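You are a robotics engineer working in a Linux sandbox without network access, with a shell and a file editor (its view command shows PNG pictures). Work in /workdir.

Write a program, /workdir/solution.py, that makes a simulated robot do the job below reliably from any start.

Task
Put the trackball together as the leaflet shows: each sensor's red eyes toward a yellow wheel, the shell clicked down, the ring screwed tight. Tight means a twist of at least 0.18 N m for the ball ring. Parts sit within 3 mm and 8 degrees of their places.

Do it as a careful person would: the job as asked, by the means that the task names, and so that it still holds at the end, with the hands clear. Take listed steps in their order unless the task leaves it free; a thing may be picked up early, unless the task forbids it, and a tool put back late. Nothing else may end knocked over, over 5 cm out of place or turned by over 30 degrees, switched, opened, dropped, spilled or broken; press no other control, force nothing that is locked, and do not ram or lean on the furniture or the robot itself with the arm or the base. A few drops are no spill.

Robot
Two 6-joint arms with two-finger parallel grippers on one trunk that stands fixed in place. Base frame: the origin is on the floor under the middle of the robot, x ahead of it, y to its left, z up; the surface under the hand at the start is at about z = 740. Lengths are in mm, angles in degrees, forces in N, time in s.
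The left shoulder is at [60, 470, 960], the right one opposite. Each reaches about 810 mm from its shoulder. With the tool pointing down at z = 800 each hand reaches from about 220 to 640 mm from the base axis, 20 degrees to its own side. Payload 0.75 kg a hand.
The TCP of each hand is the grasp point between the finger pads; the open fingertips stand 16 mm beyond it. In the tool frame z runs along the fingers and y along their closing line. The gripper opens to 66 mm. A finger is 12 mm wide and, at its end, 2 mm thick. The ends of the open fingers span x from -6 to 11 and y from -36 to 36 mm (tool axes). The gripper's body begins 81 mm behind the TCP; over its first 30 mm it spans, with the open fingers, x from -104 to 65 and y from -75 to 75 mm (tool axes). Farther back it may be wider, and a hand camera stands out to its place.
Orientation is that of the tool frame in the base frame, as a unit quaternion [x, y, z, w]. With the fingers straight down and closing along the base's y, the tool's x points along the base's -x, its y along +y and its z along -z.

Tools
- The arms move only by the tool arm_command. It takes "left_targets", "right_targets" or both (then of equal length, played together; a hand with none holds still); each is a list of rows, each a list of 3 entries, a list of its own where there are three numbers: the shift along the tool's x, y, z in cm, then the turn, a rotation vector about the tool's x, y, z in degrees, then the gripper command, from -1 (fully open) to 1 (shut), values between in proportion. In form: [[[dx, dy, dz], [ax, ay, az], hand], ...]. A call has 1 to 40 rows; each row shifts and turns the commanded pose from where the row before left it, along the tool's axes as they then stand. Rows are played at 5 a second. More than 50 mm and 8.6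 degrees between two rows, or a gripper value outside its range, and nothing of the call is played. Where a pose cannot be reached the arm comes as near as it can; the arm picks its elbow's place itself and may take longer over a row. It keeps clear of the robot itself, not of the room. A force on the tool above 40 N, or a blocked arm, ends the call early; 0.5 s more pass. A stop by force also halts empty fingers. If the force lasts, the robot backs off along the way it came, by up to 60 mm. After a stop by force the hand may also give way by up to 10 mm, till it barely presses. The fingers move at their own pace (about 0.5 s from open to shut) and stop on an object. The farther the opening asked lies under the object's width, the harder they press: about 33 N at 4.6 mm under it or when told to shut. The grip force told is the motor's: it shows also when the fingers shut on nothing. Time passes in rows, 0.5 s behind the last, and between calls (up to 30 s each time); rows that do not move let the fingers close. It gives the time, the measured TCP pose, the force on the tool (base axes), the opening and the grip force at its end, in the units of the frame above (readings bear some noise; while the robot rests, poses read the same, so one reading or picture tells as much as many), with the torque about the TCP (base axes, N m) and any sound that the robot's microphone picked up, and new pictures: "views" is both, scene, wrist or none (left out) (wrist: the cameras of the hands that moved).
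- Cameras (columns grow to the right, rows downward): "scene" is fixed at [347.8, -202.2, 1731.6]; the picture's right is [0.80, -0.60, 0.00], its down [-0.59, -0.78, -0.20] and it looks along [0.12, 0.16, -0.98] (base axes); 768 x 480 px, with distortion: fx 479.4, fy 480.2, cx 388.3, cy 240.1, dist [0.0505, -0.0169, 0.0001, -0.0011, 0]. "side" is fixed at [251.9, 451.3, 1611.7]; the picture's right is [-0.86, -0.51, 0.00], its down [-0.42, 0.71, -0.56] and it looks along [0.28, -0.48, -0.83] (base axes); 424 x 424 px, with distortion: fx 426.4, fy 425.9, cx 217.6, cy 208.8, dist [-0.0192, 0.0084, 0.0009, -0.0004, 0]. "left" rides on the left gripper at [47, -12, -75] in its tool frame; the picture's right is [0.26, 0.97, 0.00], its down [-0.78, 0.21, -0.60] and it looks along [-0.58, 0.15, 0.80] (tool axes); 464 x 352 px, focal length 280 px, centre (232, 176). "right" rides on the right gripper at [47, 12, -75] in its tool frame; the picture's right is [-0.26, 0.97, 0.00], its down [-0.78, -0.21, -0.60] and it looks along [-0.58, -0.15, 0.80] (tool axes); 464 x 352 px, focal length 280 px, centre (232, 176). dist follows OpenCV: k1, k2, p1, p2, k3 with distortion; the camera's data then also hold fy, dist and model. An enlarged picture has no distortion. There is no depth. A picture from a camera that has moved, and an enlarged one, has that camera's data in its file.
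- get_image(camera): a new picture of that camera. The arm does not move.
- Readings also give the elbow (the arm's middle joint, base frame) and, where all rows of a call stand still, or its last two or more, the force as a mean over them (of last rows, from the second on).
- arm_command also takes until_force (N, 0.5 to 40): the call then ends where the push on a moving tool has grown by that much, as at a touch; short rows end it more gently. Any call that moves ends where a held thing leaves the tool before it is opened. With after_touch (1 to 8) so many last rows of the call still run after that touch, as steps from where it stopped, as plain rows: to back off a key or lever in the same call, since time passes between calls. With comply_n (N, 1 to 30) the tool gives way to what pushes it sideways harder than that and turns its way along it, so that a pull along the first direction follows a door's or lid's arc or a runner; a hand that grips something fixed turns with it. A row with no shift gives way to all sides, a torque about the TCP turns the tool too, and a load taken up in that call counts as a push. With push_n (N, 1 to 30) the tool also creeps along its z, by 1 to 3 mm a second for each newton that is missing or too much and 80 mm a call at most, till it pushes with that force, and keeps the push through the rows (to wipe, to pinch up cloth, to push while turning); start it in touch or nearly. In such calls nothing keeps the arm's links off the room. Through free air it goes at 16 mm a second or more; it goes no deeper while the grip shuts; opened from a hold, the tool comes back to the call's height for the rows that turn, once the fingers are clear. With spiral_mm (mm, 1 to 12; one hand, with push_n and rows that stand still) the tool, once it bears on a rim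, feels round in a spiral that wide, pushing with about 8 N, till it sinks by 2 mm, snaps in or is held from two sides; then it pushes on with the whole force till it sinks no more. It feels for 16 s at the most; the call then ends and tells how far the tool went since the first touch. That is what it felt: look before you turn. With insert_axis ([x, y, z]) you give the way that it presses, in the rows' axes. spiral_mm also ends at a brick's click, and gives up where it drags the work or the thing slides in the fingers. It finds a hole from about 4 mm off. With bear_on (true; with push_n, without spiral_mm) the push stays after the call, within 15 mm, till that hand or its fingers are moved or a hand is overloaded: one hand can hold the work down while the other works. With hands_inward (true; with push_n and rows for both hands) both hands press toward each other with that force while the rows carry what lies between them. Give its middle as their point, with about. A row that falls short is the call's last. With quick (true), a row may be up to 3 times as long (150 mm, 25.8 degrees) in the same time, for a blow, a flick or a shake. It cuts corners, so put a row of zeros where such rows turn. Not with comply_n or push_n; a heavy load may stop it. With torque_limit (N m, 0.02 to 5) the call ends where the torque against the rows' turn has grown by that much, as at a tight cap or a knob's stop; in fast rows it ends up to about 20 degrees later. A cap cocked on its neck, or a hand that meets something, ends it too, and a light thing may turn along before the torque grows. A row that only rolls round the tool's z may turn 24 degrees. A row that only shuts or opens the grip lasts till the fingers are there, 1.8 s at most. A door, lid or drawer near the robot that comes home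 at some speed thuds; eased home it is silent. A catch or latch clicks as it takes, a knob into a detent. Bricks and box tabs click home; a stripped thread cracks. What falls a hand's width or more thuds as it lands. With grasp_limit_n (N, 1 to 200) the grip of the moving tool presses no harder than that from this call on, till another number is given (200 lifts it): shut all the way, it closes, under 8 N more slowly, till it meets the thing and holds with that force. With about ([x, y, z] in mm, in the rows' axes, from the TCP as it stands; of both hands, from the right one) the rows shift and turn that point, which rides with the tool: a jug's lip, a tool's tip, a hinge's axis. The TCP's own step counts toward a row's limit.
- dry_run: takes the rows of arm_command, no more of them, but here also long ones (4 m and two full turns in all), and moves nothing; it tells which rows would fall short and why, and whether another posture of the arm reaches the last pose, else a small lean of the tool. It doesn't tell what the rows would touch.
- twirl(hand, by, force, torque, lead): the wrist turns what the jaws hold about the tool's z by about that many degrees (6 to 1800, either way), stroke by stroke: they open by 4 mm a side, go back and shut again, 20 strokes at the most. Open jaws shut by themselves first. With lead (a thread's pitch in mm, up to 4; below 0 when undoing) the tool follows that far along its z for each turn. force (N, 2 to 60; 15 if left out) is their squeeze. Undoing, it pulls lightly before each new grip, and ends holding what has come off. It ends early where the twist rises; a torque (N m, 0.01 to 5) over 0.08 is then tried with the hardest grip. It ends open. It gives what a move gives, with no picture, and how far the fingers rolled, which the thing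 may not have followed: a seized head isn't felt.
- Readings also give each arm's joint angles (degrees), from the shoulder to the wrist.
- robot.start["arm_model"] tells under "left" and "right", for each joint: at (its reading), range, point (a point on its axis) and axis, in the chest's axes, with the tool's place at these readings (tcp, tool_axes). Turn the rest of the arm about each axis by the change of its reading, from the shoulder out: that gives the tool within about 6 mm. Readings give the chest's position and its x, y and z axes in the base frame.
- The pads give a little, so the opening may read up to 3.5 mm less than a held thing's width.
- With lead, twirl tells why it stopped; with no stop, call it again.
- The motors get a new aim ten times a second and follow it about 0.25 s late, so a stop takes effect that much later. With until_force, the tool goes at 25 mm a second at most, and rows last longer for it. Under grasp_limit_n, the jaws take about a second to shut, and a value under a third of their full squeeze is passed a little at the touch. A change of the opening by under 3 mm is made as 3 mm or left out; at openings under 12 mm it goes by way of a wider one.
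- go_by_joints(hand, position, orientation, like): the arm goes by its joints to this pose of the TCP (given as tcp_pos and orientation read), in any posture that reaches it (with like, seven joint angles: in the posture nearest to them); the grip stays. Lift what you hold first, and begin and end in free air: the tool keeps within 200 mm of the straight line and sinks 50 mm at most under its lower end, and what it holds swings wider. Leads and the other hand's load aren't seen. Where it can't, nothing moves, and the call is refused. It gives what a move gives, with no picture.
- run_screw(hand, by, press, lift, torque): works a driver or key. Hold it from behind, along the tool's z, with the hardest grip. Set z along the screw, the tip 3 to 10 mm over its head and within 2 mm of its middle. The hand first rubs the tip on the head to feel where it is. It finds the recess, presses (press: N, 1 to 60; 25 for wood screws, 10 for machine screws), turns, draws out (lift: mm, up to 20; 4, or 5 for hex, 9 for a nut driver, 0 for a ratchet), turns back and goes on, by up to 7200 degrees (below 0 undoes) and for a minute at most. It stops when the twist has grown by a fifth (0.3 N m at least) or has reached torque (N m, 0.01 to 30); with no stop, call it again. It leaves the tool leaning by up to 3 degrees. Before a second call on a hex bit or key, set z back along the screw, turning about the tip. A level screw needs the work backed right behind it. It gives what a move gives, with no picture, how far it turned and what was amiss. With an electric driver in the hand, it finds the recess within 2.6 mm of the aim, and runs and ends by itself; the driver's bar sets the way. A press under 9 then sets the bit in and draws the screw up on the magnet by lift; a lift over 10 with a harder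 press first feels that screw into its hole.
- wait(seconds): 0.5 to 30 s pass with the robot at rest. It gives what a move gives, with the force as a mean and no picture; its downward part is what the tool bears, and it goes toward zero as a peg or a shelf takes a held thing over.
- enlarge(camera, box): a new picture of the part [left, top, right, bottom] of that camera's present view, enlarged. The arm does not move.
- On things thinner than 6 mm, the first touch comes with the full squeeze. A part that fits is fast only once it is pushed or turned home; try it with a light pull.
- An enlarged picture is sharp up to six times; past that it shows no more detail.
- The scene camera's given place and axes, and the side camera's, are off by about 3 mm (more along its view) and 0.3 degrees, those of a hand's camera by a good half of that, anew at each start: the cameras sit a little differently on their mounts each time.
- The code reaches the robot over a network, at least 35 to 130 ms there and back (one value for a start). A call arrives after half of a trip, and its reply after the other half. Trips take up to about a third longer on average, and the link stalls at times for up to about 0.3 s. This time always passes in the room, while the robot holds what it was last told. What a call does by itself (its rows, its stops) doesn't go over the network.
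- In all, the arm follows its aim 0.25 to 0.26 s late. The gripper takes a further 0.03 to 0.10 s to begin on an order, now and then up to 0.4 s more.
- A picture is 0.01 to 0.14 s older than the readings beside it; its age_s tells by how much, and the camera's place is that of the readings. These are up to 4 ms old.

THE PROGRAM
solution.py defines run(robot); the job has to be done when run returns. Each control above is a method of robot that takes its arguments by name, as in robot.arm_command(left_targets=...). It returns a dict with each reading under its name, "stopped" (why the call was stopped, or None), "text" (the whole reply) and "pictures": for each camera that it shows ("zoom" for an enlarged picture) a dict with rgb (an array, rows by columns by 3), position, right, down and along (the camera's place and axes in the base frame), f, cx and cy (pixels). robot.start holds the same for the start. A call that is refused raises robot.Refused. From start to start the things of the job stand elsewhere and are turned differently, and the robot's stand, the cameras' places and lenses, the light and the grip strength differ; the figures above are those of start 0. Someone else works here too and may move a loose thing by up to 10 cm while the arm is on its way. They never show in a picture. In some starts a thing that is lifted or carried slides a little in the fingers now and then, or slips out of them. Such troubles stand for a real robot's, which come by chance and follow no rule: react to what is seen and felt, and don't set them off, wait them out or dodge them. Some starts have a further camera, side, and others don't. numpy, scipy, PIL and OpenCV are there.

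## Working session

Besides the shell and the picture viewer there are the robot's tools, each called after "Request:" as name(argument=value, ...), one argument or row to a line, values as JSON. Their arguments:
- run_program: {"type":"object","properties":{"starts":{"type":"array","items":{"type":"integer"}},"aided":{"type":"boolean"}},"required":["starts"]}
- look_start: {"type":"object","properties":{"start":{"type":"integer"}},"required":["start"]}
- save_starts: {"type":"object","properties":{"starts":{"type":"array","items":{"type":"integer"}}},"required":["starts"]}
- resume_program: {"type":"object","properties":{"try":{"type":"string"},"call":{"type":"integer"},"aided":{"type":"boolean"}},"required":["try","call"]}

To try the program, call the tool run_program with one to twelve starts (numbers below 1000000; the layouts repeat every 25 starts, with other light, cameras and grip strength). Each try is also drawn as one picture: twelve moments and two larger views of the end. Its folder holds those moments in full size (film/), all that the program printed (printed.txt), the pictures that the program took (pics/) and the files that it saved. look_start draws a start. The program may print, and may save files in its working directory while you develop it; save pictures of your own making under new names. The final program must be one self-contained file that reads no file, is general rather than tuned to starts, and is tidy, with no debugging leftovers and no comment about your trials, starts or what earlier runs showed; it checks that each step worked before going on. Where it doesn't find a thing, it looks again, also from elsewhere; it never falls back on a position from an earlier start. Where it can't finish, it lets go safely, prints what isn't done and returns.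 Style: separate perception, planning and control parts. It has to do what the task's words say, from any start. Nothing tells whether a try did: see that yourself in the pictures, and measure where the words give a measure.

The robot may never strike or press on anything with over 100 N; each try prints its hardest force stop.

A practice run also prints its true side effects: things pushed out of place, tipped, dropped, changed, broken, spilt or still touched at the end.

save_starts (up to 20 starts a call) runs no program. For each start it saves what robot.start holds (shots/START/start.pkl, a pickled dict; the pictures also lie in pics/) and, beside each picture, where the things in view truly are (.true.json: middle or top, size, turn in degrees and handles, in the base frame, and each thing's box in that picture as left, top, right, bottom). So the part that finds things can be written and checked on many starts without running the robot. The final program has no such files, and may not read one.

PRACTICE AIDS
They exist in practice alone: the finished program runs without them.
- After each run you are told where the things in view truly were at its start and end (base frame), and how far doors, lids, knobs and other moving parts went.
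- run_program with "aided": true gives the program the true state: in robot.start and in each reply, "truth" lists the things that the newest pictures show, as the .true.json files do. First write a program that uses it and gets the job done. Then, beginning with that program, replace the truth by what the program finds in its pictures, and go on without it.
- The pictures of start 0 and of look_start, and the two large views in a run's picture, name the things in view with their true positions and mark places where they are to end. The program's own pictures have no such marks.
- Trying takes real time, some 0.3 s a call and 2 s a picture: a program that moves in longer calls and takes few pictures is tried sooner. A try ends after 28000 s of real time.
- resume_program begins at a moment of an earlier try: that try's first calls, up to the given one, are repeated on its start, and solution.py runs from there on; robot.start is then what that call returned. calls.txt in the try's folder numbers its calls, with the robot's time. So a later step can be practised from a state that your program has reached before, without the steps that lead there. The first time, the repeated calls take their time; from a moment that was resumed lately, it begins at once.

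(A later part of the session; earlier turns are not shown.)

```bash
cd /workdir; sed -n 560,1010p solution.py
```

```text
        reach = radius * view.scale(middle)
        stride = int(np.clip(np.ceil(reach / 30), 2, 4))
        votes, half = edge_votes(outline, guess, reach, stride)
        for v, u in np.argwhere((votes == ndimage.maximum_filter(votes, 5)) & (votes > 0.7 * votes.max())):
            ray = view.rays(view.project(middle) + (np.array([u, v]) - half) * stride)
            swung = swivel(eye, turn_of(turn_between(middle - eye, ray)))
            peaks.append((votes[v, u], swung @ guess if swing else shifted(guess, apply(swung, middle) - middle)))
    peaks.sort(key=lambda peak: -peak[0])
    fits = [fit_shapes([(view, shape)], start, others, REACHES, slack)
            for votes, start in peaks[:3 + len(guesses) // 3] if votes > 0.7 * peaks[0][0]]
    return sorted(fits, key=lambda fit: -fit.score) or [Fit(0.0, 0, guesses[0])]


def board_matches(view, guesses, others, radius, stride=3):
    """Fits of the sensor, begun where its board covers the most green that no other thing accounts for.

    The board is seen at a flat angle, so each guess nearly keeps its lean, and the best is refitted from several leans.
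    """
    eye, peaks = view.frame[:3, 3], []
    pixels = np.stack(np.meshgrid(*(np.arange(0, size, stride) for size in view.size)), -1).reshape(-1, 2)
    rays, log = view.rays(pixels), view.log[::stride, ::stride]
    depth, _, colours, _ = first_hits(view, pixels, others)
    green = 2 * ramp(log[..., 1] - np.maximum(log[..., 0], log[..., 2]), 0.02, 0.16) - 1
    green = np.minimum(green, np.where((colours == GREEN).all(1), 0.1, 1).reshape(green.shape)).astype(np.float32)
    dark = (2 * ramp(log.mean(-1) - np.median(log), -0.2, -0.6) - 1).astype(np.float32)
    for guess in guesses:
        reach = int(radius * view.scale(guess[:3, 3]) / stride)
        distance, solid, _ = BARE_SENSOR.cast(apply(inv(guess), eye), rays @ guess[:3, :3])
        solid = np.where(distance < depth, solid, -1).reshape(green.shape)
        votes = sum(share * cv2.matchTemplate(np.pad(cue, reach), (solid == k).astype(np.float32), cv2.TM_CCORR)
                    for k, share, cue in ((0, 1.0, green), (1, 0.3, dark)))
        v, u = np.unravel_index(votes.argmax(), votes.shape)
        ray = view.rays(view.project(guess[:3, 3]) + (np.array([u, v]) - reach) * stride)
        peaks.append((votes.max(), pose(eye + ray * np.linalg.norm(guess[:3, 3] - eye), guess[:3, :3])))
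    peaks.sort(key=lambda peak: -peak[0])
    slack = (0.6 * radius,) * 3 + (2.5, 2.5, 3 + 0.4 * radius)
    fits = [fit_shapes([(view, SENSOR)], start, others, REACHES[1:], slack) for _, start in peaks[:3]]
    best = max(fits, key=lambda fit: fit.count).frame
    starts = [shifted(best @ swivel(12 * Z, Y * lean), depth * unit(best[:3, 3] - eye))
              for lean in (-4, 0, 4) for depth in (-2, 2)]
    return fits + [fit_shapes([(view, SENSOR)], start, others, (4, 3), (3,) * 6) for start in starts]


def ramp(values, zero, one):
    return np.clip((values - zero) / (one - zero), 0, 1)


def tint(colours):
    log = np.log(np.asarray(colours, float) + DARK_LEVEL)
    return log - log.mean(-1, keepdims=True)


def likeness(view, shape, frame, others=()):
    """The least share, over the shape's colours, of its surface in view that has about the right tint."""
    corners = np.clip(view.project(apply(frame, shape.corners)), 0, view.size - 1)
    pixels = spots(*np.linspace(corners.min(0), corners.max(0), 45).T)
    _, owner, colours, _ = first_hits(view, pixels, [(shape, frame), *others])
    if (owner == 0).sum() < 30:
        return 0.0
    misses, vividness = tint(sample(view.rgb, pixels[None])[0]) - tint(colours), np.linalg.norm(tint(colours), axis=1)
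    cast = np.clip(np.median(misses[vividness < 0.1], 0), -0.2, 0.2) if (vividness < 0.1).sum() > 30 else 0.0
    right = np.linalg.norm(misses - cast, axis=1) < 0.17 + 0.5 * vividness
    groups = [(colours == colour).all(1) & (owner == 0) for colour in np.unique(colours[owner == 0], axis=0)]
    return min(right[group].mean() for group in groups if group.sum() > 0.05 * (owner == 0).sum())


# ----------------------------------------------------------------------------- perception: the table from above

TABLE_XS, TABLE_YS = (176, 720), (-520, 540)


def table_views(robot, camera, whole, detail=1.4):
    """Enlarged parts of a camera's whole view that cover the table with about so many pixels to the millimetre."""
    points = grid(TABLE_XS, TABLE_YS, TABLE, 20.0)
    points = points[whole.inside(whole.project(points))]
    pixels, size = whole.project(points), whole.size * min(1.0, whole.scale(np.median(points, 0)) / detail)
    views = []
    for top in covering(pixels[:, 1], size[1], whole.size[1]):
        band = pixels[(pixels[:, 1] >= top) & (pixels[:, 1] <= top + size[1])]
        for left in covering(band[:, 0], size[0], whole.size[0]):
            box = np.r_[left, top, left + size[0], top + size[1]].round().astype(int).tolist()
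            picture = robot.enlarge(camera=camera, box=box)["pictures"]["zoom"]
            views.append(View(picture, whole.frame))
    return views


def covering(values, length, limit):
    """Where the fewest overlapping stretches of that length begin that cover the values."""
    low, high = values.min(), max(values.max() - length, values.min())
    return np.clip(np.linspace(low, high, int(np.ceil((high - low) / (0.95 * length))) + 1), 0, limit - length)


class Map:
    """The table from straight above, a pixel to the millimetre; tones are log colours relative to the bare table."""

    HEIGHT = TABLE + 12

    def __init__(self, views, in_the_way=()):
        self.views = views
        xs, ys = np.meshgrid(np.arange(*TABLE_XS), np.arange(*TABLE_YS), indexing="ij")
        points = np.stack([xs, ys, np.full(xs.shape, self.HEIGHT)], -1)
        log, depth = np.zeros(points.shape, np.float32), np.zeros(xs.shape)
        for view in views:
            pixels = view.project(points)
            inside = np.minimum(pixels + 1, view.size - pixels).min(-1)
            tile = np.log(sample(view.rgb, pixels).astype(np.float32) + DARK_LEVEL)
            shared = (inside > 1) & (depth > 1)
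            if shared.sum() > 200:
                tile += np.median(log[shared] - tile[shared], 0)
            log[inside > depth] = tile[inside > depth]
            depth = np.maximum(depth, inside)
        hidden = first_hits(views[0], views[0].project(points).reshape(-1, 2), in_the_way)[1].reshape(depth.shape) >= 0
        self.seen = (depth > 0) & ~hidden
        self.tones = (log - self.bare_table(log)) * self.seen[..., None]
        self.cues = colour_cues(self.tones) | edge_cues(self.tones, self.seen)

    def cue(self, name, height, blur):
        """A cue where it belongs if it lies at that height over the table."""
        if name == "edge":
            return self.cue("edge cos", height, blur) + 1j * self.cue("edge sin", height, blur)
        x, y, z = self.views[0].frame[:3, 3] - (TABLE_XS[0], TABLE_YS[0], 0)
        scale = (z - TABLE - height) / (z - self.HEIGHT)
        warp = np.array([[scale, 0, y * (1 - scale)], [0, scale, x * (1 - scale)]])
        return cv2.GaussianBlur(cv2.warpAffine(self.cues[name], warp, self.seen.shape[::-1]), (0, 0), blur)

    def view_of(self, point):
        return max(self.views, key=lambda view: np.minimum(view.project(point), view.size - view.project(point)).min())

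    def erase(self, thing, values):
        """Set cues to these values where a thing has been found."""
        eye, corners = self.views[0].frame[:3, 3], apply(thing.frame, thing.shape.corners)
        points = eye + (corners - eye) * (eye[2] - self.HEIGHT) / np.maximum(eye[2] - corners[:, 2:], 20)
        outline = cv2.convexHull((points[:, 1::-1] - (TABLE_YS[0], TABLE_XS[0])).round().astype(np.int32))
        for name, value in values.items():
            cv2.fillConvexPoly(self.cues[name], outline, value)
            cv2.polylines(self.cues[name], [outline], True, value, 15 if thing.shape is LEAFLET else 4)

    def bare_table(self, log):
        """The table's log colour, filled in smoothly under the things on it."""
        small, seen = log[::8, ::8], self.seen[::8, ::8]
        table = np.median(small[seen], 0) * np.ones_like(small)
        for blur, band in ((20, 0.3), (12, 0.2), (7, 0.14), (5, 0.1), (4, 0.1)):
            miss = small - table
            tint = np.linalg.norm(miss - miss.mean(-1, keepdims=True), axis=-1)
            weight = (seen * np.exp(-(miss.mean(-1) / band) ** 2 - (tint / 0.035) ** 2))[..., None].astype(np.float32)
            density = cv2.GaussianBlur(weight, (0, 0), blur)[..., None] + 0.03
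            table = table + cv2.GaussianBlur(weight * miss, (0, 0), blur) / density
        return cv2.resize(table, log.shape[1::-1])


# ----------------------------------------------------------------------------- perception: finding the things

def colour_cues(tones):
    """For each kind of surface, how much every pixel of a map looks like it."""
    light, warm = tones.mean(-1), tones[..., 0] - tones[..., 2]
    green = tones[..., 1] - (tones[..., 0] + tones[..., 2]) / 2
    plain = ramp(np.abs(warm), 0.3, 0.16) * ramp(np.abs(green), 0.17, 0.09)
    return {"dark": ramp(light, -0.45, -0.75) * plain,
            "dim": ramp(light, 0.1, -0.1) * plain,
            "pale": ramp(light, -0.45, -0.15) * plain,
            "bright": ramp(light - cv2.GaussianBlur(light, (0, 0), 7), 0.0, 0.05) * plain,
            "blue": ramp(warm, -0.1, -0.22),
            "holder": ramp(warm, -0.1, -0.22),
            "red": ramp(warm, 0.2, 0.5) * ramp(green, -0.1, -0.25),
            "yellow": cv2.dilate(ramp(warm, 0.2, 0.55) * ramp(green, -0.05, 0.05), np.ones((3, 3))),
            "green": cv2.dilate(ramp(green, 0.08, 0.2) * ramp(warm, 0.2, 0.0), np.ones((3, 3)))}


def edge_cues(tones, seen):
    """Cosine and sine of twice the direction across the edges of a map; both fade to nothing away from edges."""
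    dx, dy = np.gradient(cv2.GaussianBlur(tones, (0, 0), 0.6), axis=(0, 1))
    xx, yy, xy = (cv2.GaussianBlur((a * b).mean(-1), (0, 0), 0.8) for a, b in ((dx, dx), (dy, dy), (dx, dy)))
    scale = xx + yy + max(0.01 ** 2, 5 * np.median((xx + yy)[seen]))
    return {"edge cos": (xx - yy) / scale, "edge sin": 2 * xy / scale}


def border(half_x, half_y, count=5, middle=(0, 0)):
    """Points along a rectangle, each with the direction across it."""
    along = np.linspace(-0.8, 0.8, count)
    return np.r_[across(spots(along * half_x, (-half_y, half_y)) + middle, 90),
                 across(spots((-half_x, half_x), along * half_y) + middle, 0)]


def rim(radius, count, middle=(0, 0)):
    return across(circle(radius, count) + middle, np.arange(count) * 360 / count)


def across(points, directions):
    return np.insert(points, 2, directions, axis=1)


def holder_marks(half_width):
    return [("holder", 8, border(half_width - 7, 72, 6)), ("holder", 8, border(40, 40, 3)),
            ("-holder", 10, border(half_width + 8, 96, 6)), ("edge", 10, border(half_width, 85, 6))]


HOLDERS = (ROLLER_HOLDER, SHELL_HOLDER)
YAWS = dict.fromkeys((*HOLDERS, LEAFLET), (-135, -45)) | {BALL: (0, 1), RING: (0, 1), IDLER: (0, 180), SENSOR: (0, 180)}

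# What a thing shows from above: a cue (with "-", its absence), its height over the table, and where it shows.
MARKS = {
    BASE: [("edge", 8, border(53, 65.5, 6)), ("dim", 8, spots((-35, 35), (-30, 5, 50))),
           ("green", 10, spots((-37, -14, 14, 37), (-50,)))],
    SHELL: [("edge", 35, border(55, 67.5, 6)), ("pale", 36, border(40, 35, 3, (0, 15))),
            ("edge", 40, np.r_[rim(20.5, 12, (0, NECK)), rim(25, 12, (0, NECK))]),
            ("edge", 38, np.r_[border(19.8, 10.7, 2, (-25.2, -49.7)), border(19.8, 10.7, 2, (25.2, -49.7))])],
    BALL: [("red", 30, circle(14, 8)), ("red", 30, circle(6, 3)), ("-red", 30, circle(25, 8))],
    RING: [("edge", 17, rim(26.3, 20)), ("edge", 17, rim(17.3, 16)), ("blue", 17, circle(21.5, 12))],
    ENCODER: [("dark", 15, spots((-4, 2, 8, 14), (-2, 2))), ("yellow", 17, spots((-21,), (-6, 0, 6))),
              ("-dark", 15, spots((-2, 5, 12), (-11, 11)))],
    IDLER: [("bright", 12, spots((-7, 0, 7), (-2.5, 2.5))), ("-bright", 12, spots((-7, 0, 7), (-8.5, 8.5))),
            ("-blue", 12, spots((-14, -7, 0, 7, 14), (0,))), ("edge", 12, across(spots((-11, 11), (-3.5, 0, 3.5)), 0)),
            *[("edge", 12, across(spots((-7, -2, 2, 7), (s * 6,)), 90)) for s in SIDES]],
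    SENSOR: [("green", 24, spots((0,), (-9, -3, 3, 9))), ("-green", 24, circle(22, 8))],
    ROLLER_HOLDER: holder_marks(85),
    SHELL_HOLDER: holder_marks(110),
    LEAFLET: [("edge", 2, across(spots(range(-200, 201, 20), (0,)), 90)),
              ("-edge", 2, across(spots((-228, -218, 218, 228), (0,)), 90)),
              ("pale", 8, spots(range(-200, 201, 20), (5,))), ("pale", 0, spots(range(-200, 201, 20), (-25,)))],
}


def candidates(chart, shape, count):
    """The places where the map looks most like the shape's marks: (score, x, y, yaw), the best first."""
    size = np.abs(shape.corners[:, :2]).max()
    step, pad = (1, 40) if size < 27 else (3, 240)
    layers = [np.pad(chart.cue(name.strip("-"), height, 0.4 * step + 0.3), pad) for name, height, _ in MARKS[shape]]
    rows, columns = chart.seen.shape
    best, best_yaw = 0.0, 0.0
    for yaw in np.arange(*YAWS.get(shape, (-180, 180)), min(250 // size, 10)):
        score = 1.0
        for layer, (name, _, points) in zip(layers, MARKS[shape]):
            offsets = np.round(points[:, :2] @ turn(Z * yaw)[:2, :2].T).astype(int) + pad
            phases = np.exp(-2j * np.radians(points[:, -1] + yaw)).tolist() if "edge" in name else [1] * len(points)
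            total = sum(phase * layer[i:i + rows:step, j:j + columns:step] for phase, (i, j) in zip(phases, offsets))
            share = np.maximum(total.real / len(points), 0)
            score = score * (1 - share if name[0] == "-" else share)
        best, best_yaw = np.maximum(best, score), np.where(score > best, yaw, best_yaw)
    peaks = np.argwhere((best == ndimage.maximum_filter(best, int(max(size, 20) / step))) & (best > 0.002))
    found = []
    for i, j in sorted(peaks.tolist(), key=lambda peak: -best[tuple(peak)]):
        x, y = TABLE_XS[0] + i * step, TABLE_YS[0] + j * step
        if len(found) < count and all(np.hypot(x - other[1], y - other[2]) > 10 for other in found):
            found.append((best[i, j], x, y, best_yaw[i, j]))
    return found


# The kinds of things in the order in which they are sought; sure is the score from which a find is trusted,
# rise the height of the thing's origin over what it lies on.
Kind = collections.namedtuple("Kind", "name count sure rise")
KINDS = {SHELL: Kind("shell", 1, 0.1, 0), BASE: Kind("base", 1, 0.4, 0), LEAFLET: Kind("leaflet", 1, 0.45, 0),
         ROLLER_HOLDER: Kind("roller holder", 1, 0.45, 0), SHELL_HOLDER: Kind("shell holder", 1, 0.12, 0),
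         BALL: Kind("ball", 1, 0.4, 19), RING: Kind("ring", 1, 0.35, 0), ENCODER: Kind("encoder roller", 2, 0.6, 8),
         SENSOR: Kind("sensor", 2, 0.6, 12), IDLER: Kind("idler roller", 1, 0.13, 6)}
FIXTURES = (*HOLDERS, LEAFLET)
LEAST_TRUST = 0.35
LEVEL_SLACK = (40, 40, 0.1, 0.1, 0.1, 20)


def support(things, points, margin=0.0):
    """The height of the table or holder under each point; a holder counts from that margin within its rim."""
    heights = np.full(len(points), TABLE)
    for holder in [thing for thing in things if thing.shape in HOLDERS]:
        within = apply(inv(holder.frame), points) * [1, 1, 0] + Z * PLATE / 2
        heights[holder.shape.clearance(within) < -margin] = TABLE + PLATE
    return heights


def things_on(chart):
    """What a map shows or may show, as (trust, thing), each fitted to the best picture of it; a trust of 1 is sure."""
    sightings, things = [], []
    for shape, kind in KINDS.items():
        for rank, (score, x, y, yaw) in enumerate(candidates(chart, shape, kind.count + 2)):
            trust = score / kind.sure if rank < kind.count else min(score / kind.sure, 0.8)
            if trust < (1 if shape in FIXTURES else LEAST_TRUST):
                break
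            large = shape in (*FIXTURES, BASE, SHELL)
            height = TABLE + 8 * (shape is SHELL) if large else support(things, [(x, y, TABLE)])[0]
            frame = flat(x, y, height + kind.rise, yaw)
            if shape not in (LEAFLET, SENSOR):
                others = [thing.body for thing in things if thing.shape is SHELL and shape in HOLDERS]
                frame = matches(chart.view_of(frame[:3, 3]), shape, [frame], others, 9, LEVEL_SLACK)[0].frame
            sightings.append((trust, Thing(shape, frame)))
            if trust >= 1:
                things.append(sightings[-1][1])
                blank = {"holder": 0.0} if shape in HOLDERS else dict.fromkeys(chart.cues, 0.0) | {"holder": 0.6}
                chart.erase(things[-1], blank)
    return sightings


def is_same(thing, other):
    return thing.shape is other.shape and gap(thing.frame, other.frame)[0] < 20


# ----------------------------------------------------------------------------- perception: the hand's camera

def hand_view(arm, points=None, margin=0.0):
    """A picture from the hand; with points, enlarged to hold them and a margin in mm around them."""
    frame = arm.hand @ arm.mount
    if points is None:
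        return View(arm.robot.get_image(camera=arm.side)["pictures"][arm.side], frame)
    whole = View(arm.robot.start["pictures"][arm.side], frame)
    pixels, pad = whole.project(points), margin * whole.scale(np.mean(points, 0))
    low, high = np.clip([pixels.min(0) - pad, pixels.max(0) + pad], 0, whole.size)
    half = np.clip(((high - low) / whole.size).max(), 1 / 6, 1) * whole.size / 2
    middle = np.clip((low + high) / 2, half, whole.size - half)
    box = np.r_[middle - half, middle + half].round().astype(int).tolist()
    return View(arm.robot.enlarge(camera=arm.side, box=box)["pictures"]["zoom"], frame)


def view_of(arm, thing, margin):
    return hand_view(arm, apply(thing.frame, thing.shape.corners), margin)


def own_fingers(arm):
    return [(fingers(arm.opening), arm.hand)]


def calibrate_mount(arm):
    """Find how the camera sits by the look of the fingers at two openings; returns whether that worked."""
    seen, slack = [], (6, 6, 6, 0.35, 0.35, 0.35)
    for opening in (16.0, 50.0):
        arm.grip(opening)
        seen.append((View(hand_view(arm).picture, arm.mount), fingers(arm.opening)))
    guesses = [matches(view, shape, [np.eye(4)], (), 5.0, slack)[0].frame for view, shape in seen]
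    best = max((fit_shapes(seen, guess, (), (6, 4, 3), slack, 700) for guess in guesses), key=lambda fit: fit.score)
    if best.score > 0.55:
        arm.mount = inv(best.frame) @ arm.mount
    return best.score > 0.55


def turned(spins, pitches=(0,)):
    return [pose(rotation=turn(Z * spin) @ turn(Y * pitch)) for spin in spins for pitch in pitches]


# The ways in which a thing may lie when only its level pose is known.
LIES = {ENCODER: turned((-6, 6), (-12, 6, 22)), IDLER: turned((-12, 0, 12), (-22, 0, 22)),
        SENSOR: turned((-6, 0, 6, 174, 180, 186)), RING: turned(range(0, 360, 60), (17,)),
        SHELL: turned((-4, 4)), BASE: turned((-4, 4)), BALL: []}
ROUND_ABOUT = {ENCODER: X, IDLER: X, RING: Z}
LEAST_LIKENESS = 0.25


def level(frame):
    return flat(*frame[:3, 3], heading(frame[:3, 0]))


def steadied(shape, frame, before):
    """The frame without any turn that the shape's roundness hides."""
    if shape not in ROUND_ABOUT:
        return frame
    axis = ROUND_ABOUT[shape]
    return pose(frame[:3, 3], turn_between(before[:3, :3] @ axis, frame[:3, :3] @ axis) @ before[:3, :3])


def rough_guesses(thing):
    return [thing.frame] + [level(thing.frame) @ lie for lie in LIES[thing.shape]]


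def locate(view, shape, guesses, others, radius, swing=False, least_score=0.5, least_count=25):
    """Where a view shows the shape, at most about radius mm from one of the guesses; None if it doesn't."""
    if shape is SENSOR:
        fits, least_score = board_matches(view, guesses, others, radius), max(least_score, 0.56)
    else:
        slack = (0.6 * radius,) * 3 + (0.01 if shape is BALL else 3 + 0.4 * radius,) * 3
        fits = matches(view, shape, guesses, others, radius, slack, swing)
    likenesses = [likeness(view, shape, fit.frame, others) for fit in fits]
    fit, alike = max(zip(fits, likenesses), key=lambda pair: pair[0].score + 0.5 * pair[1])
    unmistakable = fit.score >= 0.85 and fit.count >= 100
    if fit.score < least_score or fit.count < least_count or (alike < LEAST_LIKENESS and not unmistakable):
        return None
    return steadied(shape, fit.frame, guesses[0])


def find_on(view, shape, base, others):
    """Where a view shows the shape lying anywhere on the base, or None."""
    height = 16 + KINDS[shape].rise
    guesses = [base.frame @ flat(0, 0, height, yaw) for yaw in range(0, 360, 15 if shape is not BALL else 360)]
    rough = matches(view, shape, guesses, [], 80, (10, 10, 10, 15, 15, 15))
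    taken = [frame for other, frame in others if other is shape]
    for fit in rough[:4]:
        seen = locate(view, shape, rough_guesses(Thing(shape, fit.frame)), others, 10, least_score=0.65)
        if seen is not None and all(gap(seen, frame)[0] > 8 for frame in taken):
            return seen
    return None


# ----------------------------------------------------------------------------- perception: what is known of the bench

class Seat:
    """A part's place in the base or, if one is given, in a holder."""

    def __init__(self, shape, frame, holder=None):
        self.shape, self.frame, self.holder = shape, frame, holder
        self.filled = self.doubtful = False

    def holds(self, frame):
        """Whether a part with this pose in the base's frame sits in the seat."""
        miss = inv(self.frame) @ frame
        lean = angle(miss[:3, 2], Z)
        if self.shape is RING:
            return np.linalg.norm(miss[:2, 3]) < 1.6 and -RING_TRAVEL - 1.5 < miss[2, 3] < 1.3 and lean < 4
        way_round = np.sign(miss[0, 0]) if self.shape is IDLER else 1
        askew = 0.0 if self.shape is BALL else angle(miss[:3, 0] * way_round, X)
        return np.linalg.norm(miss[:3, 3]) < 2.7 and askew < 6 and (self.shape is not SENSOR or lean < 6)


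class Bench:
    """The base with its seats in the leaflet's order, the other things, and those that a close look has missed."""

    def __init__(self):
        self.base, self.things, self.missed = None, [], []
        self.inspected = self.tight = False
        self.inner = [Seat(ENCODER, frame) for frame in ENCODER_SEATS] + [Seat(IDLER, IDLER_SEAT)]
        self.inner += [Seat(SENSOR, frame) for frame in SENSOR_SEATS]
        self.shell, self.ball, self.ring = Seat(SHELL, SHELL_SEAT), Seat(BALL, BALL_SEAT), Seat(RING, RING_SEAT)
        self.seats = self.inner + [self.shell, self.ball, self.ring]

    @property
    def empty(self):
        return [seat for seat in self.seats if not seat.filled]

    @property
    def neck(self):
        return apply(self.base.frame, (0, NECK, 0))

    def part_in(self, seat):
        return Thing(seat.shape, (seat.holder or self.base).frame @ seat.frame)

    def free_stands(self):
        """The places in the roller holder where a sensor could stand, either way round."""
        stands = [Seat(SENSOR, frame @ spin, holder)
                  for holder in self.loose(ROLLER_HOLDER) for frame in SENSOR_STANDS for spin in turned((0, 180))]
        return [stand for stand in stands if not any(is_same(self.part_in(stand), thing) for thing in self.things)]

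    def loose(self, shape):
        return [thing for thing in self.things if thing.shape is shape]

    def bodies(self, *without):
        """All that stands on the table, less the given things and the parts in the given seats."""
        things = [thing for thing in (*self.things, self.base) if thing not in without]
        return [thing.body for thing in things + [self.part_in(s) for s in self.seats if s.filled and s not in without]]

    def is_seated(self, seat, frame):
        return seat.holds(inv(self.base.frame) @ frame)

    def is_fitted(self, shape, frame):
        """Whether a part that is seen at this pose is one of those in their seats."""
        return any(seat.filled and seat.shape is shape and gap(self.part_in(seat).frame, frame)[0] < 8
                   for seat in self.seats)
```

```bash
cd /workdir; sed -n 1010,1440p solution.py
```

```text
    def account_for(self, seat, frame):
        """Note a part that is seen at this pose (None: not at all) as being in the seat, or else as loose."""
        seat.filled, seat.doubtful = frame is not None and self.is_seated(seat, frame), False
        if frame is not None and not seat.filled:
            self.things.append(Thing(seat.shape, frame))

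    def sunk(self, shape, frame):
        """How far a part with this pose would reach into the table or a holder's plate."""
        corners = apply(frame, shape.corners)
        floor = np.minimum(support(self.things, corners, 3.0), support(self.things, [frame[:3, 3]], 3.0))
        return max(0.0, (floor - corners[:, 2]).max())

    def covers_base(self, thing):
        return self.base is not None and np.linalg.norm((thing.place - self.base.place)[:2]) < 70

    @property
    def mark(self):
        """The shape by which the base is known from above."""
        return SHELL if self.shell.filled else BASE

    def spare(self, shape, held):
        """How many things of a kind should be in sight on the table."""
        used = [seat.shape for seat in self.seats if seat.filled] + [thing.shape for thing in held]
        used += [BASE] * self.shell.filled
        return 1 if shape is self.mark else KINDS[shape].count - used.count(shape)

    def lacking(self, sightings, held):
        """The kinds of parts of which too few have been seen for sure."""
        sure = [thing.shape for trust, thing in sightings if trust >= 1]
        sure += [BASE for trust, thing in sightings if trust >= 1 and thing.shape is SHELL and self.covers_base(thing)]
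        return {shape for shape in KINDS if shape not in FIXTURES and sure.count(shape) < self.spare(shape, held)}

    def renew(self, sightings, held):
        """Take over the sure sightings, and as many of the others and of the things known before as are lacking."""
        known = self.things + ([self.part_in(self.shell) if self.shell.filled else self.base] if self.base else [])
        rated = [(trust * 0.3 ** sum(is_same(thing, missed) for missed in self.missed), thing)
                 for trust, thing in sightings + [(0.9, thing) for thing in known]]
        found = []
        for trust, thing in sorted(rated, key=lambda sighting: -sighting[0]):
            alike = [other for other in found if other.shape is thing.shape]
            most = KINDS[thing.shape].count if trust >= 1 else self.spare(thing.shape, held)
            if trust >= LEAST_TRUST and len(alike) < most and not any(is_same(thing, other) for other in alike):
                found.append(thing)
        mark = next((thing for thing in found if thing.shape is self.mark), None)
        if mark is not None:
            self.base = Thing(BASE, flat(*mark.place[:2], TABLE, heading(mark.frame[:3, 0])))
        self.things = [thing for thing in found if thing is not mark]


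# ----------------------------------------------------------------------------- planning: the arm's kinematics

JOINTS = [0, 1, 3, 4, 5, 6]
WRIST_REACH = 592.0


class Chain:
    """Kinematics of one arm up to the point between its fingertips, with joint angles in degrees."""

    def __init__(self, model, chest):
        self.rest = np.array(model["at"], float)[JOINTS]
        self.limits = np.array(model["range"], float)[JOINTS]
        self.points = apply(chest, np.array(model["point"], float)[JOINTS])
        self.axes = unit(np.array(model["axis"], float)[JOINTS]) @ chest[:3, :3].T
        self.tool = chest @ pose(model["tcp"], Rotation.from_matrix(np.array(model["tool_axes"]).T).as_matrix()) @ TIP
        self.roll_sign = np.sign(self.axes[5] @ self.tool[:3, 2])

    def links(self, joints):
        """The tool's pose, and each joint's point and axis."""
        rotation, shift, points, axes = np.eye(3), np.zeros(3), [], []
        for point, axis, change in zip(self.points, self.axes, joints - self.rest):
            points.append(rotation @ point + shift)
            axes.append(rotation @ axis)
            rotation = rotation @ turn(axis * change)
            shift = points[-1] - rotation @ point
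        return pose(shift, rotation) @ self.tool, np.array(points), np.array(axes)

    def forward(self, joints):
        return self.links(joints)[0]

    def jacobian(self, joints):
        """The tool's pose, and its shift (mm) and turn (degrees) per degree of each joint."""
        tool, points, axes = self.links(joints)
        return tool, np.r_[np.radians(np.cross(axes, tool[:3, 3] - points)).T, axes.T]

    def inverse(self, target, joints):
        """Joint angles near the given ones that reach the target, or None."""
        joints = np.array(joints, float)
        for _ in range(25):
            tool, jacobian = self.jacobian(joints)
            error = np.r_[target[:3, 3] - tool[:3, 3], turn_of(target[:3, :3] @ tool[:3, :3].T)]
            if np.abs(error).max() < 0.002:
                return joints
            step = np.linalg.solve(jacobian.T @ jacobian + 1e-5 * np.eye(6), jacobian.T @ error)
            joints += step / max(1.0, np.abs(step).max() / 25)
        return None

    def wrist(self, target):
        """Where the wrist is, from the shoulder, with the hand at the target."""
        return apply(target, apply(inv(self.tool), self.points[4])) - self.points[1]

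    def stretch(self, target):
        """A cost of coming near the end of the arm's reach."""
        length = np.linalg.norm(self.wrist(target))
        return max(0.0, length - (WRIST_REACH - 22)) if length < WRIST_REACH else np.inf

    def strain(self, *targets):
        """A cost of the last joint nearing its limit at the targets; infinite if it must unwind or one is too far."""
        postures = [self.reach(target) for target in targets]
        if any(joints is None for joints in postures):
            return np.inf
        rolls = np.array(postures)[:, 5]
        return 0.8 * max(0.0, np.abs(rolls).max() - 144) if np.abs(rolls).max() < 164 and np.ptp(rolls) < 90 else np.inf

    def reach(self, target):
        """Joint angles, elbow up and well within the limits, that reach the target, or None."""
        wrist = self.wrist(target)
        if np.linalg.norm(wrist) > WRIST_REACH:
            return None
        seed = np.array([-heading(wrist), 35.0, 75.0, 0.0, 60.0, 0.0])
        rest = self.forward(seed)[:3, :3].T @ target[:3, :3]
        seed[5] = self.roll_sign * heading(rest[:2, 0] + [rest[1, 1], -rest[0, 1]])
        joints = self.inverse(target, seed)
        if joints is None:
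            return None
        joints[5] = wrap(joints[5])
        roomy = (joints > self.limits[:, 0] + 7).all() and (joints < self.limits[:, 1] - 7).all()
        return joints if roomy and joints[4] > 12 and abs(joints[3]) < 85 else None

    def leaning(self, target):
        """The target, leaned away from the shoulder no more than it takes to reach it, or None."""
        across = unit(np.cross(target[:3, 3] - self.points[1], Z))
        for lean in range(0, 61, 3):
            hand = pose(target[:3, 3], turn(across * lean) @ target[:3, :3])
            if self.reach(hand) is not None:
                return hand
        return None


# ----------------------------------------------------------------------------- planning: room for the hand

def finger_points():
    """Points over one finger whose gripping face lies at y = 0."""
    rings = []
    for height in np.r_[0:24:2.0, 24:81:7.0]:
        xs, ys = (-5 - 0.37 * height, 5 + 0.2 * height), (0.09 * height, 2 + 0.445 * height)
        ring = grid(xs, ys, -height, 2.5 if height < 24 else 8.0)
        rings.append(ring[np.isin(ring[:, 0], xs) | np.isin(ring[:, 1], ys)])
    return np.concatenate(rings)


FINGER_POINTS = finger_points()
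BODY_POINTS = np.r_[grid((-107, 63), (-75, 75), -99, 15.0), grid((-107, 63), (-75, 75), -129, 15.0),
                    grid((25, 85), (-45, 45), -82, 15.0)]


def room(hand, opening, bodies, reach=25.0):
    """How far the fingers, and how far the gripper's body, keep from the table, the robot's deck and the bodies."""
    side, bodies = FINGER_POINTS + Y * opening / 2, [*bodies, (DECK, np.eye(4))]
    return [distance(apply(hand, points), bodies, reach) for points in (np.r_[side, side * [1, -1, 1]], BODY_POINTS)]


def distance(points, bodies, reach=25.0):
    least = min(reach, points[:, 2].min() - TABLE)
    for shape, frame in bodies:
        local = apply(inv(frame), points)
        local = local[((local > shape.corners.min(0) - least) & (local < shape.corners.max(0) + least)).all(1)]
        if len(local):
            least = min(least, shape.clearance(local).min())
        if least < 0:
            break
    return least


# ----------------------------------------------------------------------------- planning: grips

class Handling:
    """How a kind of thing is gripped and seated. Grips and turns are lists of (cost, pose in the thing's frame).

    Turns leave the thing as good as it was; twists are turns that it makes by itself as the fingers close.
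    The fingertips are clear of it at clear mm over their grip. It is let go at one of the drops, in mm over its
    seat, after being lined up entry mm higher.
    """

    def __init__(self, width, openings, grips, turns=None, twists=None, clear=12.0, entry=10.5, drops=(0.0,)):
        self.width, self.openings, self.grips = width, openings, sorted(grips, key=cost_of)
        self.turns = turns or [(0.0, np.eye(4))]
        self.twists = twists or self.turns
        self.clear, self.entry, self.drops = clear, entry, drops

    def holds(self, opening):
        return self.width - 4.0 < opening < self.width + 1.2


def cost_of(option):
    return option[0]


def either_way(*sizes):
    return [0] + [side * size for size in sizes for side in SIDES]


def grips_at(point, depth, spins, pitches, cost=0.0, frame=np.eye(4)):
    """Grips from above with the fingertips so deep beyond a point, pitched about their closing line."""
    return [(cost + 0.7 * abs(pitch), frame @ pose(point, turn(Z * spin) @ turn(Y * pitch) @ DOWN) @ pose(Z * depth))
            for spin in spins for pitch in pitches]


def roller_grips(middle, shifts):
    costs = {(shift, depth): abs(shift) + 7 * (4 - depth) for shift in shifts for depth in (4.0, 2.5)}
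    return [grip for (shift, depth), cost in costs.items()
            for grip in grips_at((middle + shift, 0, 0), depth, (0, 180), either_way(12, 24), cost)]


def endwise(length):
    grips = [grip for y in either_way(2.5) for grip in grips_at((0, y, 0), 2.5, (90, 270), (0,), 2 * abs(y))]
    return Handling(length, (length + 13, length + 8), grips, rolls(either_way(12, 24, 36)))


def rolls(angles, spins=(0,), cost=0.6):
    return [(cost * abs(roll), pose(rotation=turn(Z * spin) @ turn(X * roll))) for roll in angles for spin in spins]


def leans(foot, rolls, pitches):
    """Leans about the foot of a board, out of which its slot rights it."""
    return [(6 * abs(roll) + 4 * abs(pitch), swivel(foot, (roll, pitch, 0))) for roll in rolls for pitch in pitches]


def free(frames):
    return [(0.0, frame) for frame in frames]


def handles(width, places, spins, depths):
    """Parts of the base, each given by a seat and a place along it, by which the base can be dragged."""
    pitches = either_way(10, 18, 24, 30, 36)
    grips = [grip for (seat, x), depth in itertools.product(places, depths)
             for grip in grips_at((x, 0, -depth), 0.0, spins, pitches, 3 * (depths[0] - depth), seat)]
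    return Handling(width, (width + 13, width + 9), grips)


HANDLINGS = {
    ENCODER: Handling(12.0, (24, 20, 17), roller_grips(4.75, either_way(5)), rolls(either_way(10, 20, 30, 40))),
    IDLER: Handling(12.0, (24, 20, 17), roller_grips(0, (0,)), rolls(either_way(10, 20, 30, 40), (0, 180))),
    SENSOR: Handling(24.0, (36, 32), grips_at((0, 0, 5), 4.0, (0, 180), either_way(8, 16, 24, 32)),
                     leans(-12 * Z, either_way(3), either_way(4, 8)), rolls(either_way(5, 10), cost=3.0),
                     clear=13.0, entry=11.5),
    SHELL: Handling(45.4, (58, 54), grips_at((0, NECK, 27.2), 0.0, range(0, 360, 30), (0,))
                    + grips_at((0, NECK, 27.9), 0.0, range(0, 360, 30), either_way(8, 15)[1:]), clear=8.0, entry=8.0),
    BALL: Handling(38.1, (54, 47), grips_at((0, 0, 0), 4.0, (0,), (0,)),
                   free(turned(range(0, 360, 30), either_way(12, 24, 36))),
                   clear=14.0, entry=8.5, drops=(14.5, 17.5, 20.5)),
    RING: Handling(53.2, (66, 61), grips_at((0, 0, 3), 0.0, (0,), either_way(12, 24)), free(turned(range(0, 360, 20))),
                   clear=10.0, entry=6.0),
}
FORKS = [(IDLER_SEAT, -16.3), (IDLER_SEAT, 16.3)] + [(seat, 24.8) for seat in ENCODER_SEATS]
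HANDLES = [handles(12.7, FORKS, (0, 180), (6, 3)),
           handles(7.65, FORKS, (90, 270), (6, 3)),
           handles(40.2, [(IDLER_SEAT, 0.0)], (90, 270), (6, 3)),
           handles(30.2, [(seat, -0.5) for seat in SENSOR_SEATS], (0, 180), (8.5,))]
BY_THE_WHEEL = Handling(20.0, (32, 27), grips_at((-21.2, 0, 0), 4.0, (0, 180), either_way(12, 24)),
                        rolls(either_way(10, 20, 30)), clear=16.0)
MAKESHIFTS = {ENCODER: [endwise(52.0), BY_THE_WHEEL], IDLER: [endwise(35.0)]}
RESTS_ON_THE_TABLE = (ENCODER, IDLER, SHELL, RING)
DETOUR = 70.0

Stance = collections.namedtuple("Stance", "cost hand opening")
Pick = collections.namedtuple("Pick", "cost arm thing handling grip offset opening progress")


def above(hand, height):
    """The hand drawn back upward in the plane of its fingers."""
    return shifted(hand, unit(Z - hand[2, 1] * hand[:3, 1]) * height)


def best_stance(arm, options, handling, bodies, limit=np.inf):
    """The cheapest of the (cost, hand) options that is in reach and leaves room for the fingers, or None."""
    best = None
    strained = [(cost + 0.3 * angle(hand[:3, 2], -Z) + arm.chain.stretch(hand), hand) for cost, hand in options]
    for cost, hand in sorted(strained, key=cost_of):
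        if cost >= limit:
            break
        cost += arm.chain.strain(hand, above(hand, 35))
        if cost >= limit or room(above(hand, 1.5), handling.width, bodies)[0] < -0.5:
            continue
        for rank, opening in enumerate(handling.openings):
            tips, body = np.min([room(above(hand, height), opening, bodies) for height in (1.5, 10)], 0)
            total = cost + 6 * rank + 4 * max(0, 3.5 - tips) ** 2 + max(0, 20 - body)
            if tips > -0.8 and body > 5 and total < limit:
                best, limit = Stance(total, hand, opening), total
    return best


def plan_seating(arm, goal, grip, bodies, limit=np.inf, keenness=0.0):
    """How to stand the hand to let go of a part, held in this grip, at its goal; keenness is the cost of turning it."""
    handling, now = HANDLINGS[goal.shape], arm.hand
    hands = [(2 * cost + 15 * rank, shifted(goal.frame, Z * drop) @ spin @ grip)
             for cost, spin in handling.turns for rank, drop in enumerate(handling.drops)]
    options = [(cost + keenness * gap(now, hand)[1], hand) for cost, hand in hands]
    return best_stance(arm, options, handling, bodies, limit)


def plan_pick(arm, thing, handling, bodies, onward, dislike):
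    """The cheapest way to take a thing, or None.

    onward(grip, limit) gives the cost of going on with a grip and how far, from 0 to 1, that gets the thing;
    dislike(hand) gives a further cost of the hand's pose.
    """
    best, limit = None, np.inf
    for cost, grip in handling.grips:
        hands = [(extra, thing.frame @ twist @ grip) for extra, twist in handling.twists]
        options = [(extra + dislike(hand), hand) for extra, hand in hands]
        stance = best_stance(arm, options, handling, bodies, limit - cost)
        if stance is not None:
            further, progress = onward(grip, limit - cost - stance.cost)
            if cost + stance.cost + further < limit:
                limit = cost + stance.cost + further
                best = Pick(limit, arm, thing, handling, grip, inv(thing.frame) @ stance.hand, stance.opening, progress)
    return best


def plan_fetch(arm, part, bench, seat, dislike):
    """How to take a part for a seat, if need be by way of a free spot on the table; with no seat, only to put it by."""
    bodies = bench.bodies(part)
    detour = DETOUR if part.shape in RESTS_ON_THE_TABLE else np.inf

    def onward(grip, limit):
        stance = seat and plan_seating(arm, bench.part_in(seat), grip, bodies, min(limit, detour))
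        return (stance.cost, 1) if stance else (detour, 0)

    picks = [plan_pick(arm, part, HANDLINGS[part.shape], bodies, onward, dislike)]
    if not (picks[0] and picks[0].cost < detour):
        picks += [plan_pick(arm, part, makeshift, bodies, lambda grip, limit: (detour + 10, 0), dislike)
                  for makeshift in MAKESHIFTS.get(part.shape, ())]
    return cheapest(picks)


def plan_stand(arm, bench):
    """The free stand, as near to the robot as may be, into which the arm best puts the sensor that it holds."""
    options = []
    for stand in bench.free_stands():
        goal = bench.part_in(stand)
        stance = plan_seating(arm, goal, inv(arm.load.frame), bench.bodies())
        options += [(stance.cost + goal.place[0], stand)] if stance else []
    return min(options, key=cost_of)[1] if options else None


def plan_glimpse(arm, thing):
    """A grip that heeds no other thing, from over which the thing can be looked at."""
    return plan_pick(arm, thing, HANDLINGS[thing.shape], [], lambda grip, limit: (0.0, 0), lambda hand: 0.0)


def cheapest(plans):
    return min(filter(None, plans), key=cost_of, default=None)


def plan_screw_grip(arm, bench, height):
    """The hand, turned as it is now, with its last joint's axis on the neck's and the fingertips at that height."""
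    axes = inv(bench.base.frame)[:3, :3] @ arm.hand[:3, :3]
    return bench.base.frame @ pose((0, NECK, height), turn_between(axes[:, 2], -Z) @ axes) @ pose(X * TIP[0, 3])


# ----------------------------------------------------------------------------- planning: ways and spots on the table

WORK_SPOT = np.array([295.0, 35.0, TABLE])
BASE_RIM = np.r_[grid((-55, 55), (-67, -67), 0, 6.0), grid((-55, 55), (67, 67), 0, 6.0),
                 grid((-55, -55), (-67, 67), 0, 6.0), grid((55, 55), (-67, 67), 0, 6.0)]


class Floor:
    """How far each point of the table lies from the nearest body and from the table's near edge."""

    def __init__(self, bodies):
        bare = np.ones((np.ptp(TABLE_XS), np.ptp(TABLE_YS)), np.uint8)
        bare[0] = 0
        for shape, frame in bodies:
            cv2.fillConvexPoly(bare, cv2.convexHull(self.cells(apply(frame, shape.corners))[:, ::-1].copy()), 0)
        self.distance = cv2.distanceTransform(bare, cv2.DIST_L2, 5)

    @staticmethod
    def cells(points):
        return (points[..., :2] - (TABLE_XS[0], TABLE_YS[0])).round().astype(np.int32)

    def clearance(self, points):
        cells = np.clip(self.cells(points), 0, np.array(self.distance.shape) - 1)
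        return self.distance[cells[..., 0], cells[..., 1]]


def plan_lane(bench):
    """Shifts, 20 mm or so apart, that slide the base past the other things to where both arms reach all of it."""
    floor, rim = Floor([thing.body for thing in bench.things]), apply(bench.base.frame, BASE_RIM)
    lanes = []
    for aside in grid((-10, 10), (-20, 20), 0, 15.0):
        goal = (WORK_SPOT + aside - bench.neck) * [1, 1, 0]
        count = int(np.linalg.norm(goal) / 20) + 2
        shares = np.arange(1, count + 1) / count
        for corner, swerve in itertools.product((0.15, 0.35, 0.6), either_way(10, 20, 35, 50, 70)):
            swerves = np.interp(shares, (0, corner, 1), (0, swerve, 0))
            lane = np.outer(shares, goal) + np.outer(swerves, unit(np.cross(Z, goal)))
            cramp = np.maximum(16 - floor.clearance(rim + lane[:, None]).min(1), 0)
            lanes.append((np.linalg.norm(aside) + 0.5 * abs(swerve) / np.sqrt(corner) + cramp @ cramp, lane))
    return min(lanes, key=cost_of)[1]


def in_the_way(bench, lane):
    """The rollers that the base would run into along a lane."""
    rim = apply(bench.base.frame, BASE_RIM)
    rollers = bench.loose(ENCODER) + bench.loose(IDLER)
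    floors = [Floor([roller.body]) for roller in rollers]
    return [roller for roller, floor in zip(rollers, floors)
            if floor.clearance(rim + lane[:, None]).min() < min(3.0, floor.clearance(rim).min() - 1)]


def plan_drag(arm, bench, lane, dislike):
    """How to take hold of the base, best with a finger behind the handle, to slide it along all or much of the lane."""
    def onward(grip, limit):
        start = bench.base.frame @ grip
        for progress in (1.0, 0.6, 0.35):
            middle, end = (shifted(start, lane[int(share * progress * (len(lane) - 1))]) for share in (0.5, 1))
            if arm.chain.strain(start, middle, end, above(end, 35)) < np.inf and room(end, 26, [])[1] > 10:
                return 50 * (1 - progress) + 25 * (1 - (start[:3, 1] @ unit(lane[-1])) ** 2), progress
        return np.inf, 0

    return cheapest(plan_pick(arm, bench.base, handle, bench.bodies(), onward, dislike) for handle in HANDLES)


def plan_laying_down(arm, bench):
    """How to stand the hand so that its load lies, as level as may be, on a free spot of the table; or None."""
    shape, hold = arm.load.body
    size = np.linalg.norm(shape.corners[:, :2], axis=1).max()
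    places = grid((220, 440), (arm.sign * 170, arm.sign * 400), TABLE, 10.0)
    cramp = np.maximum(size + 30 - Floor(bench.bodies()).clearance(places), 0)
```

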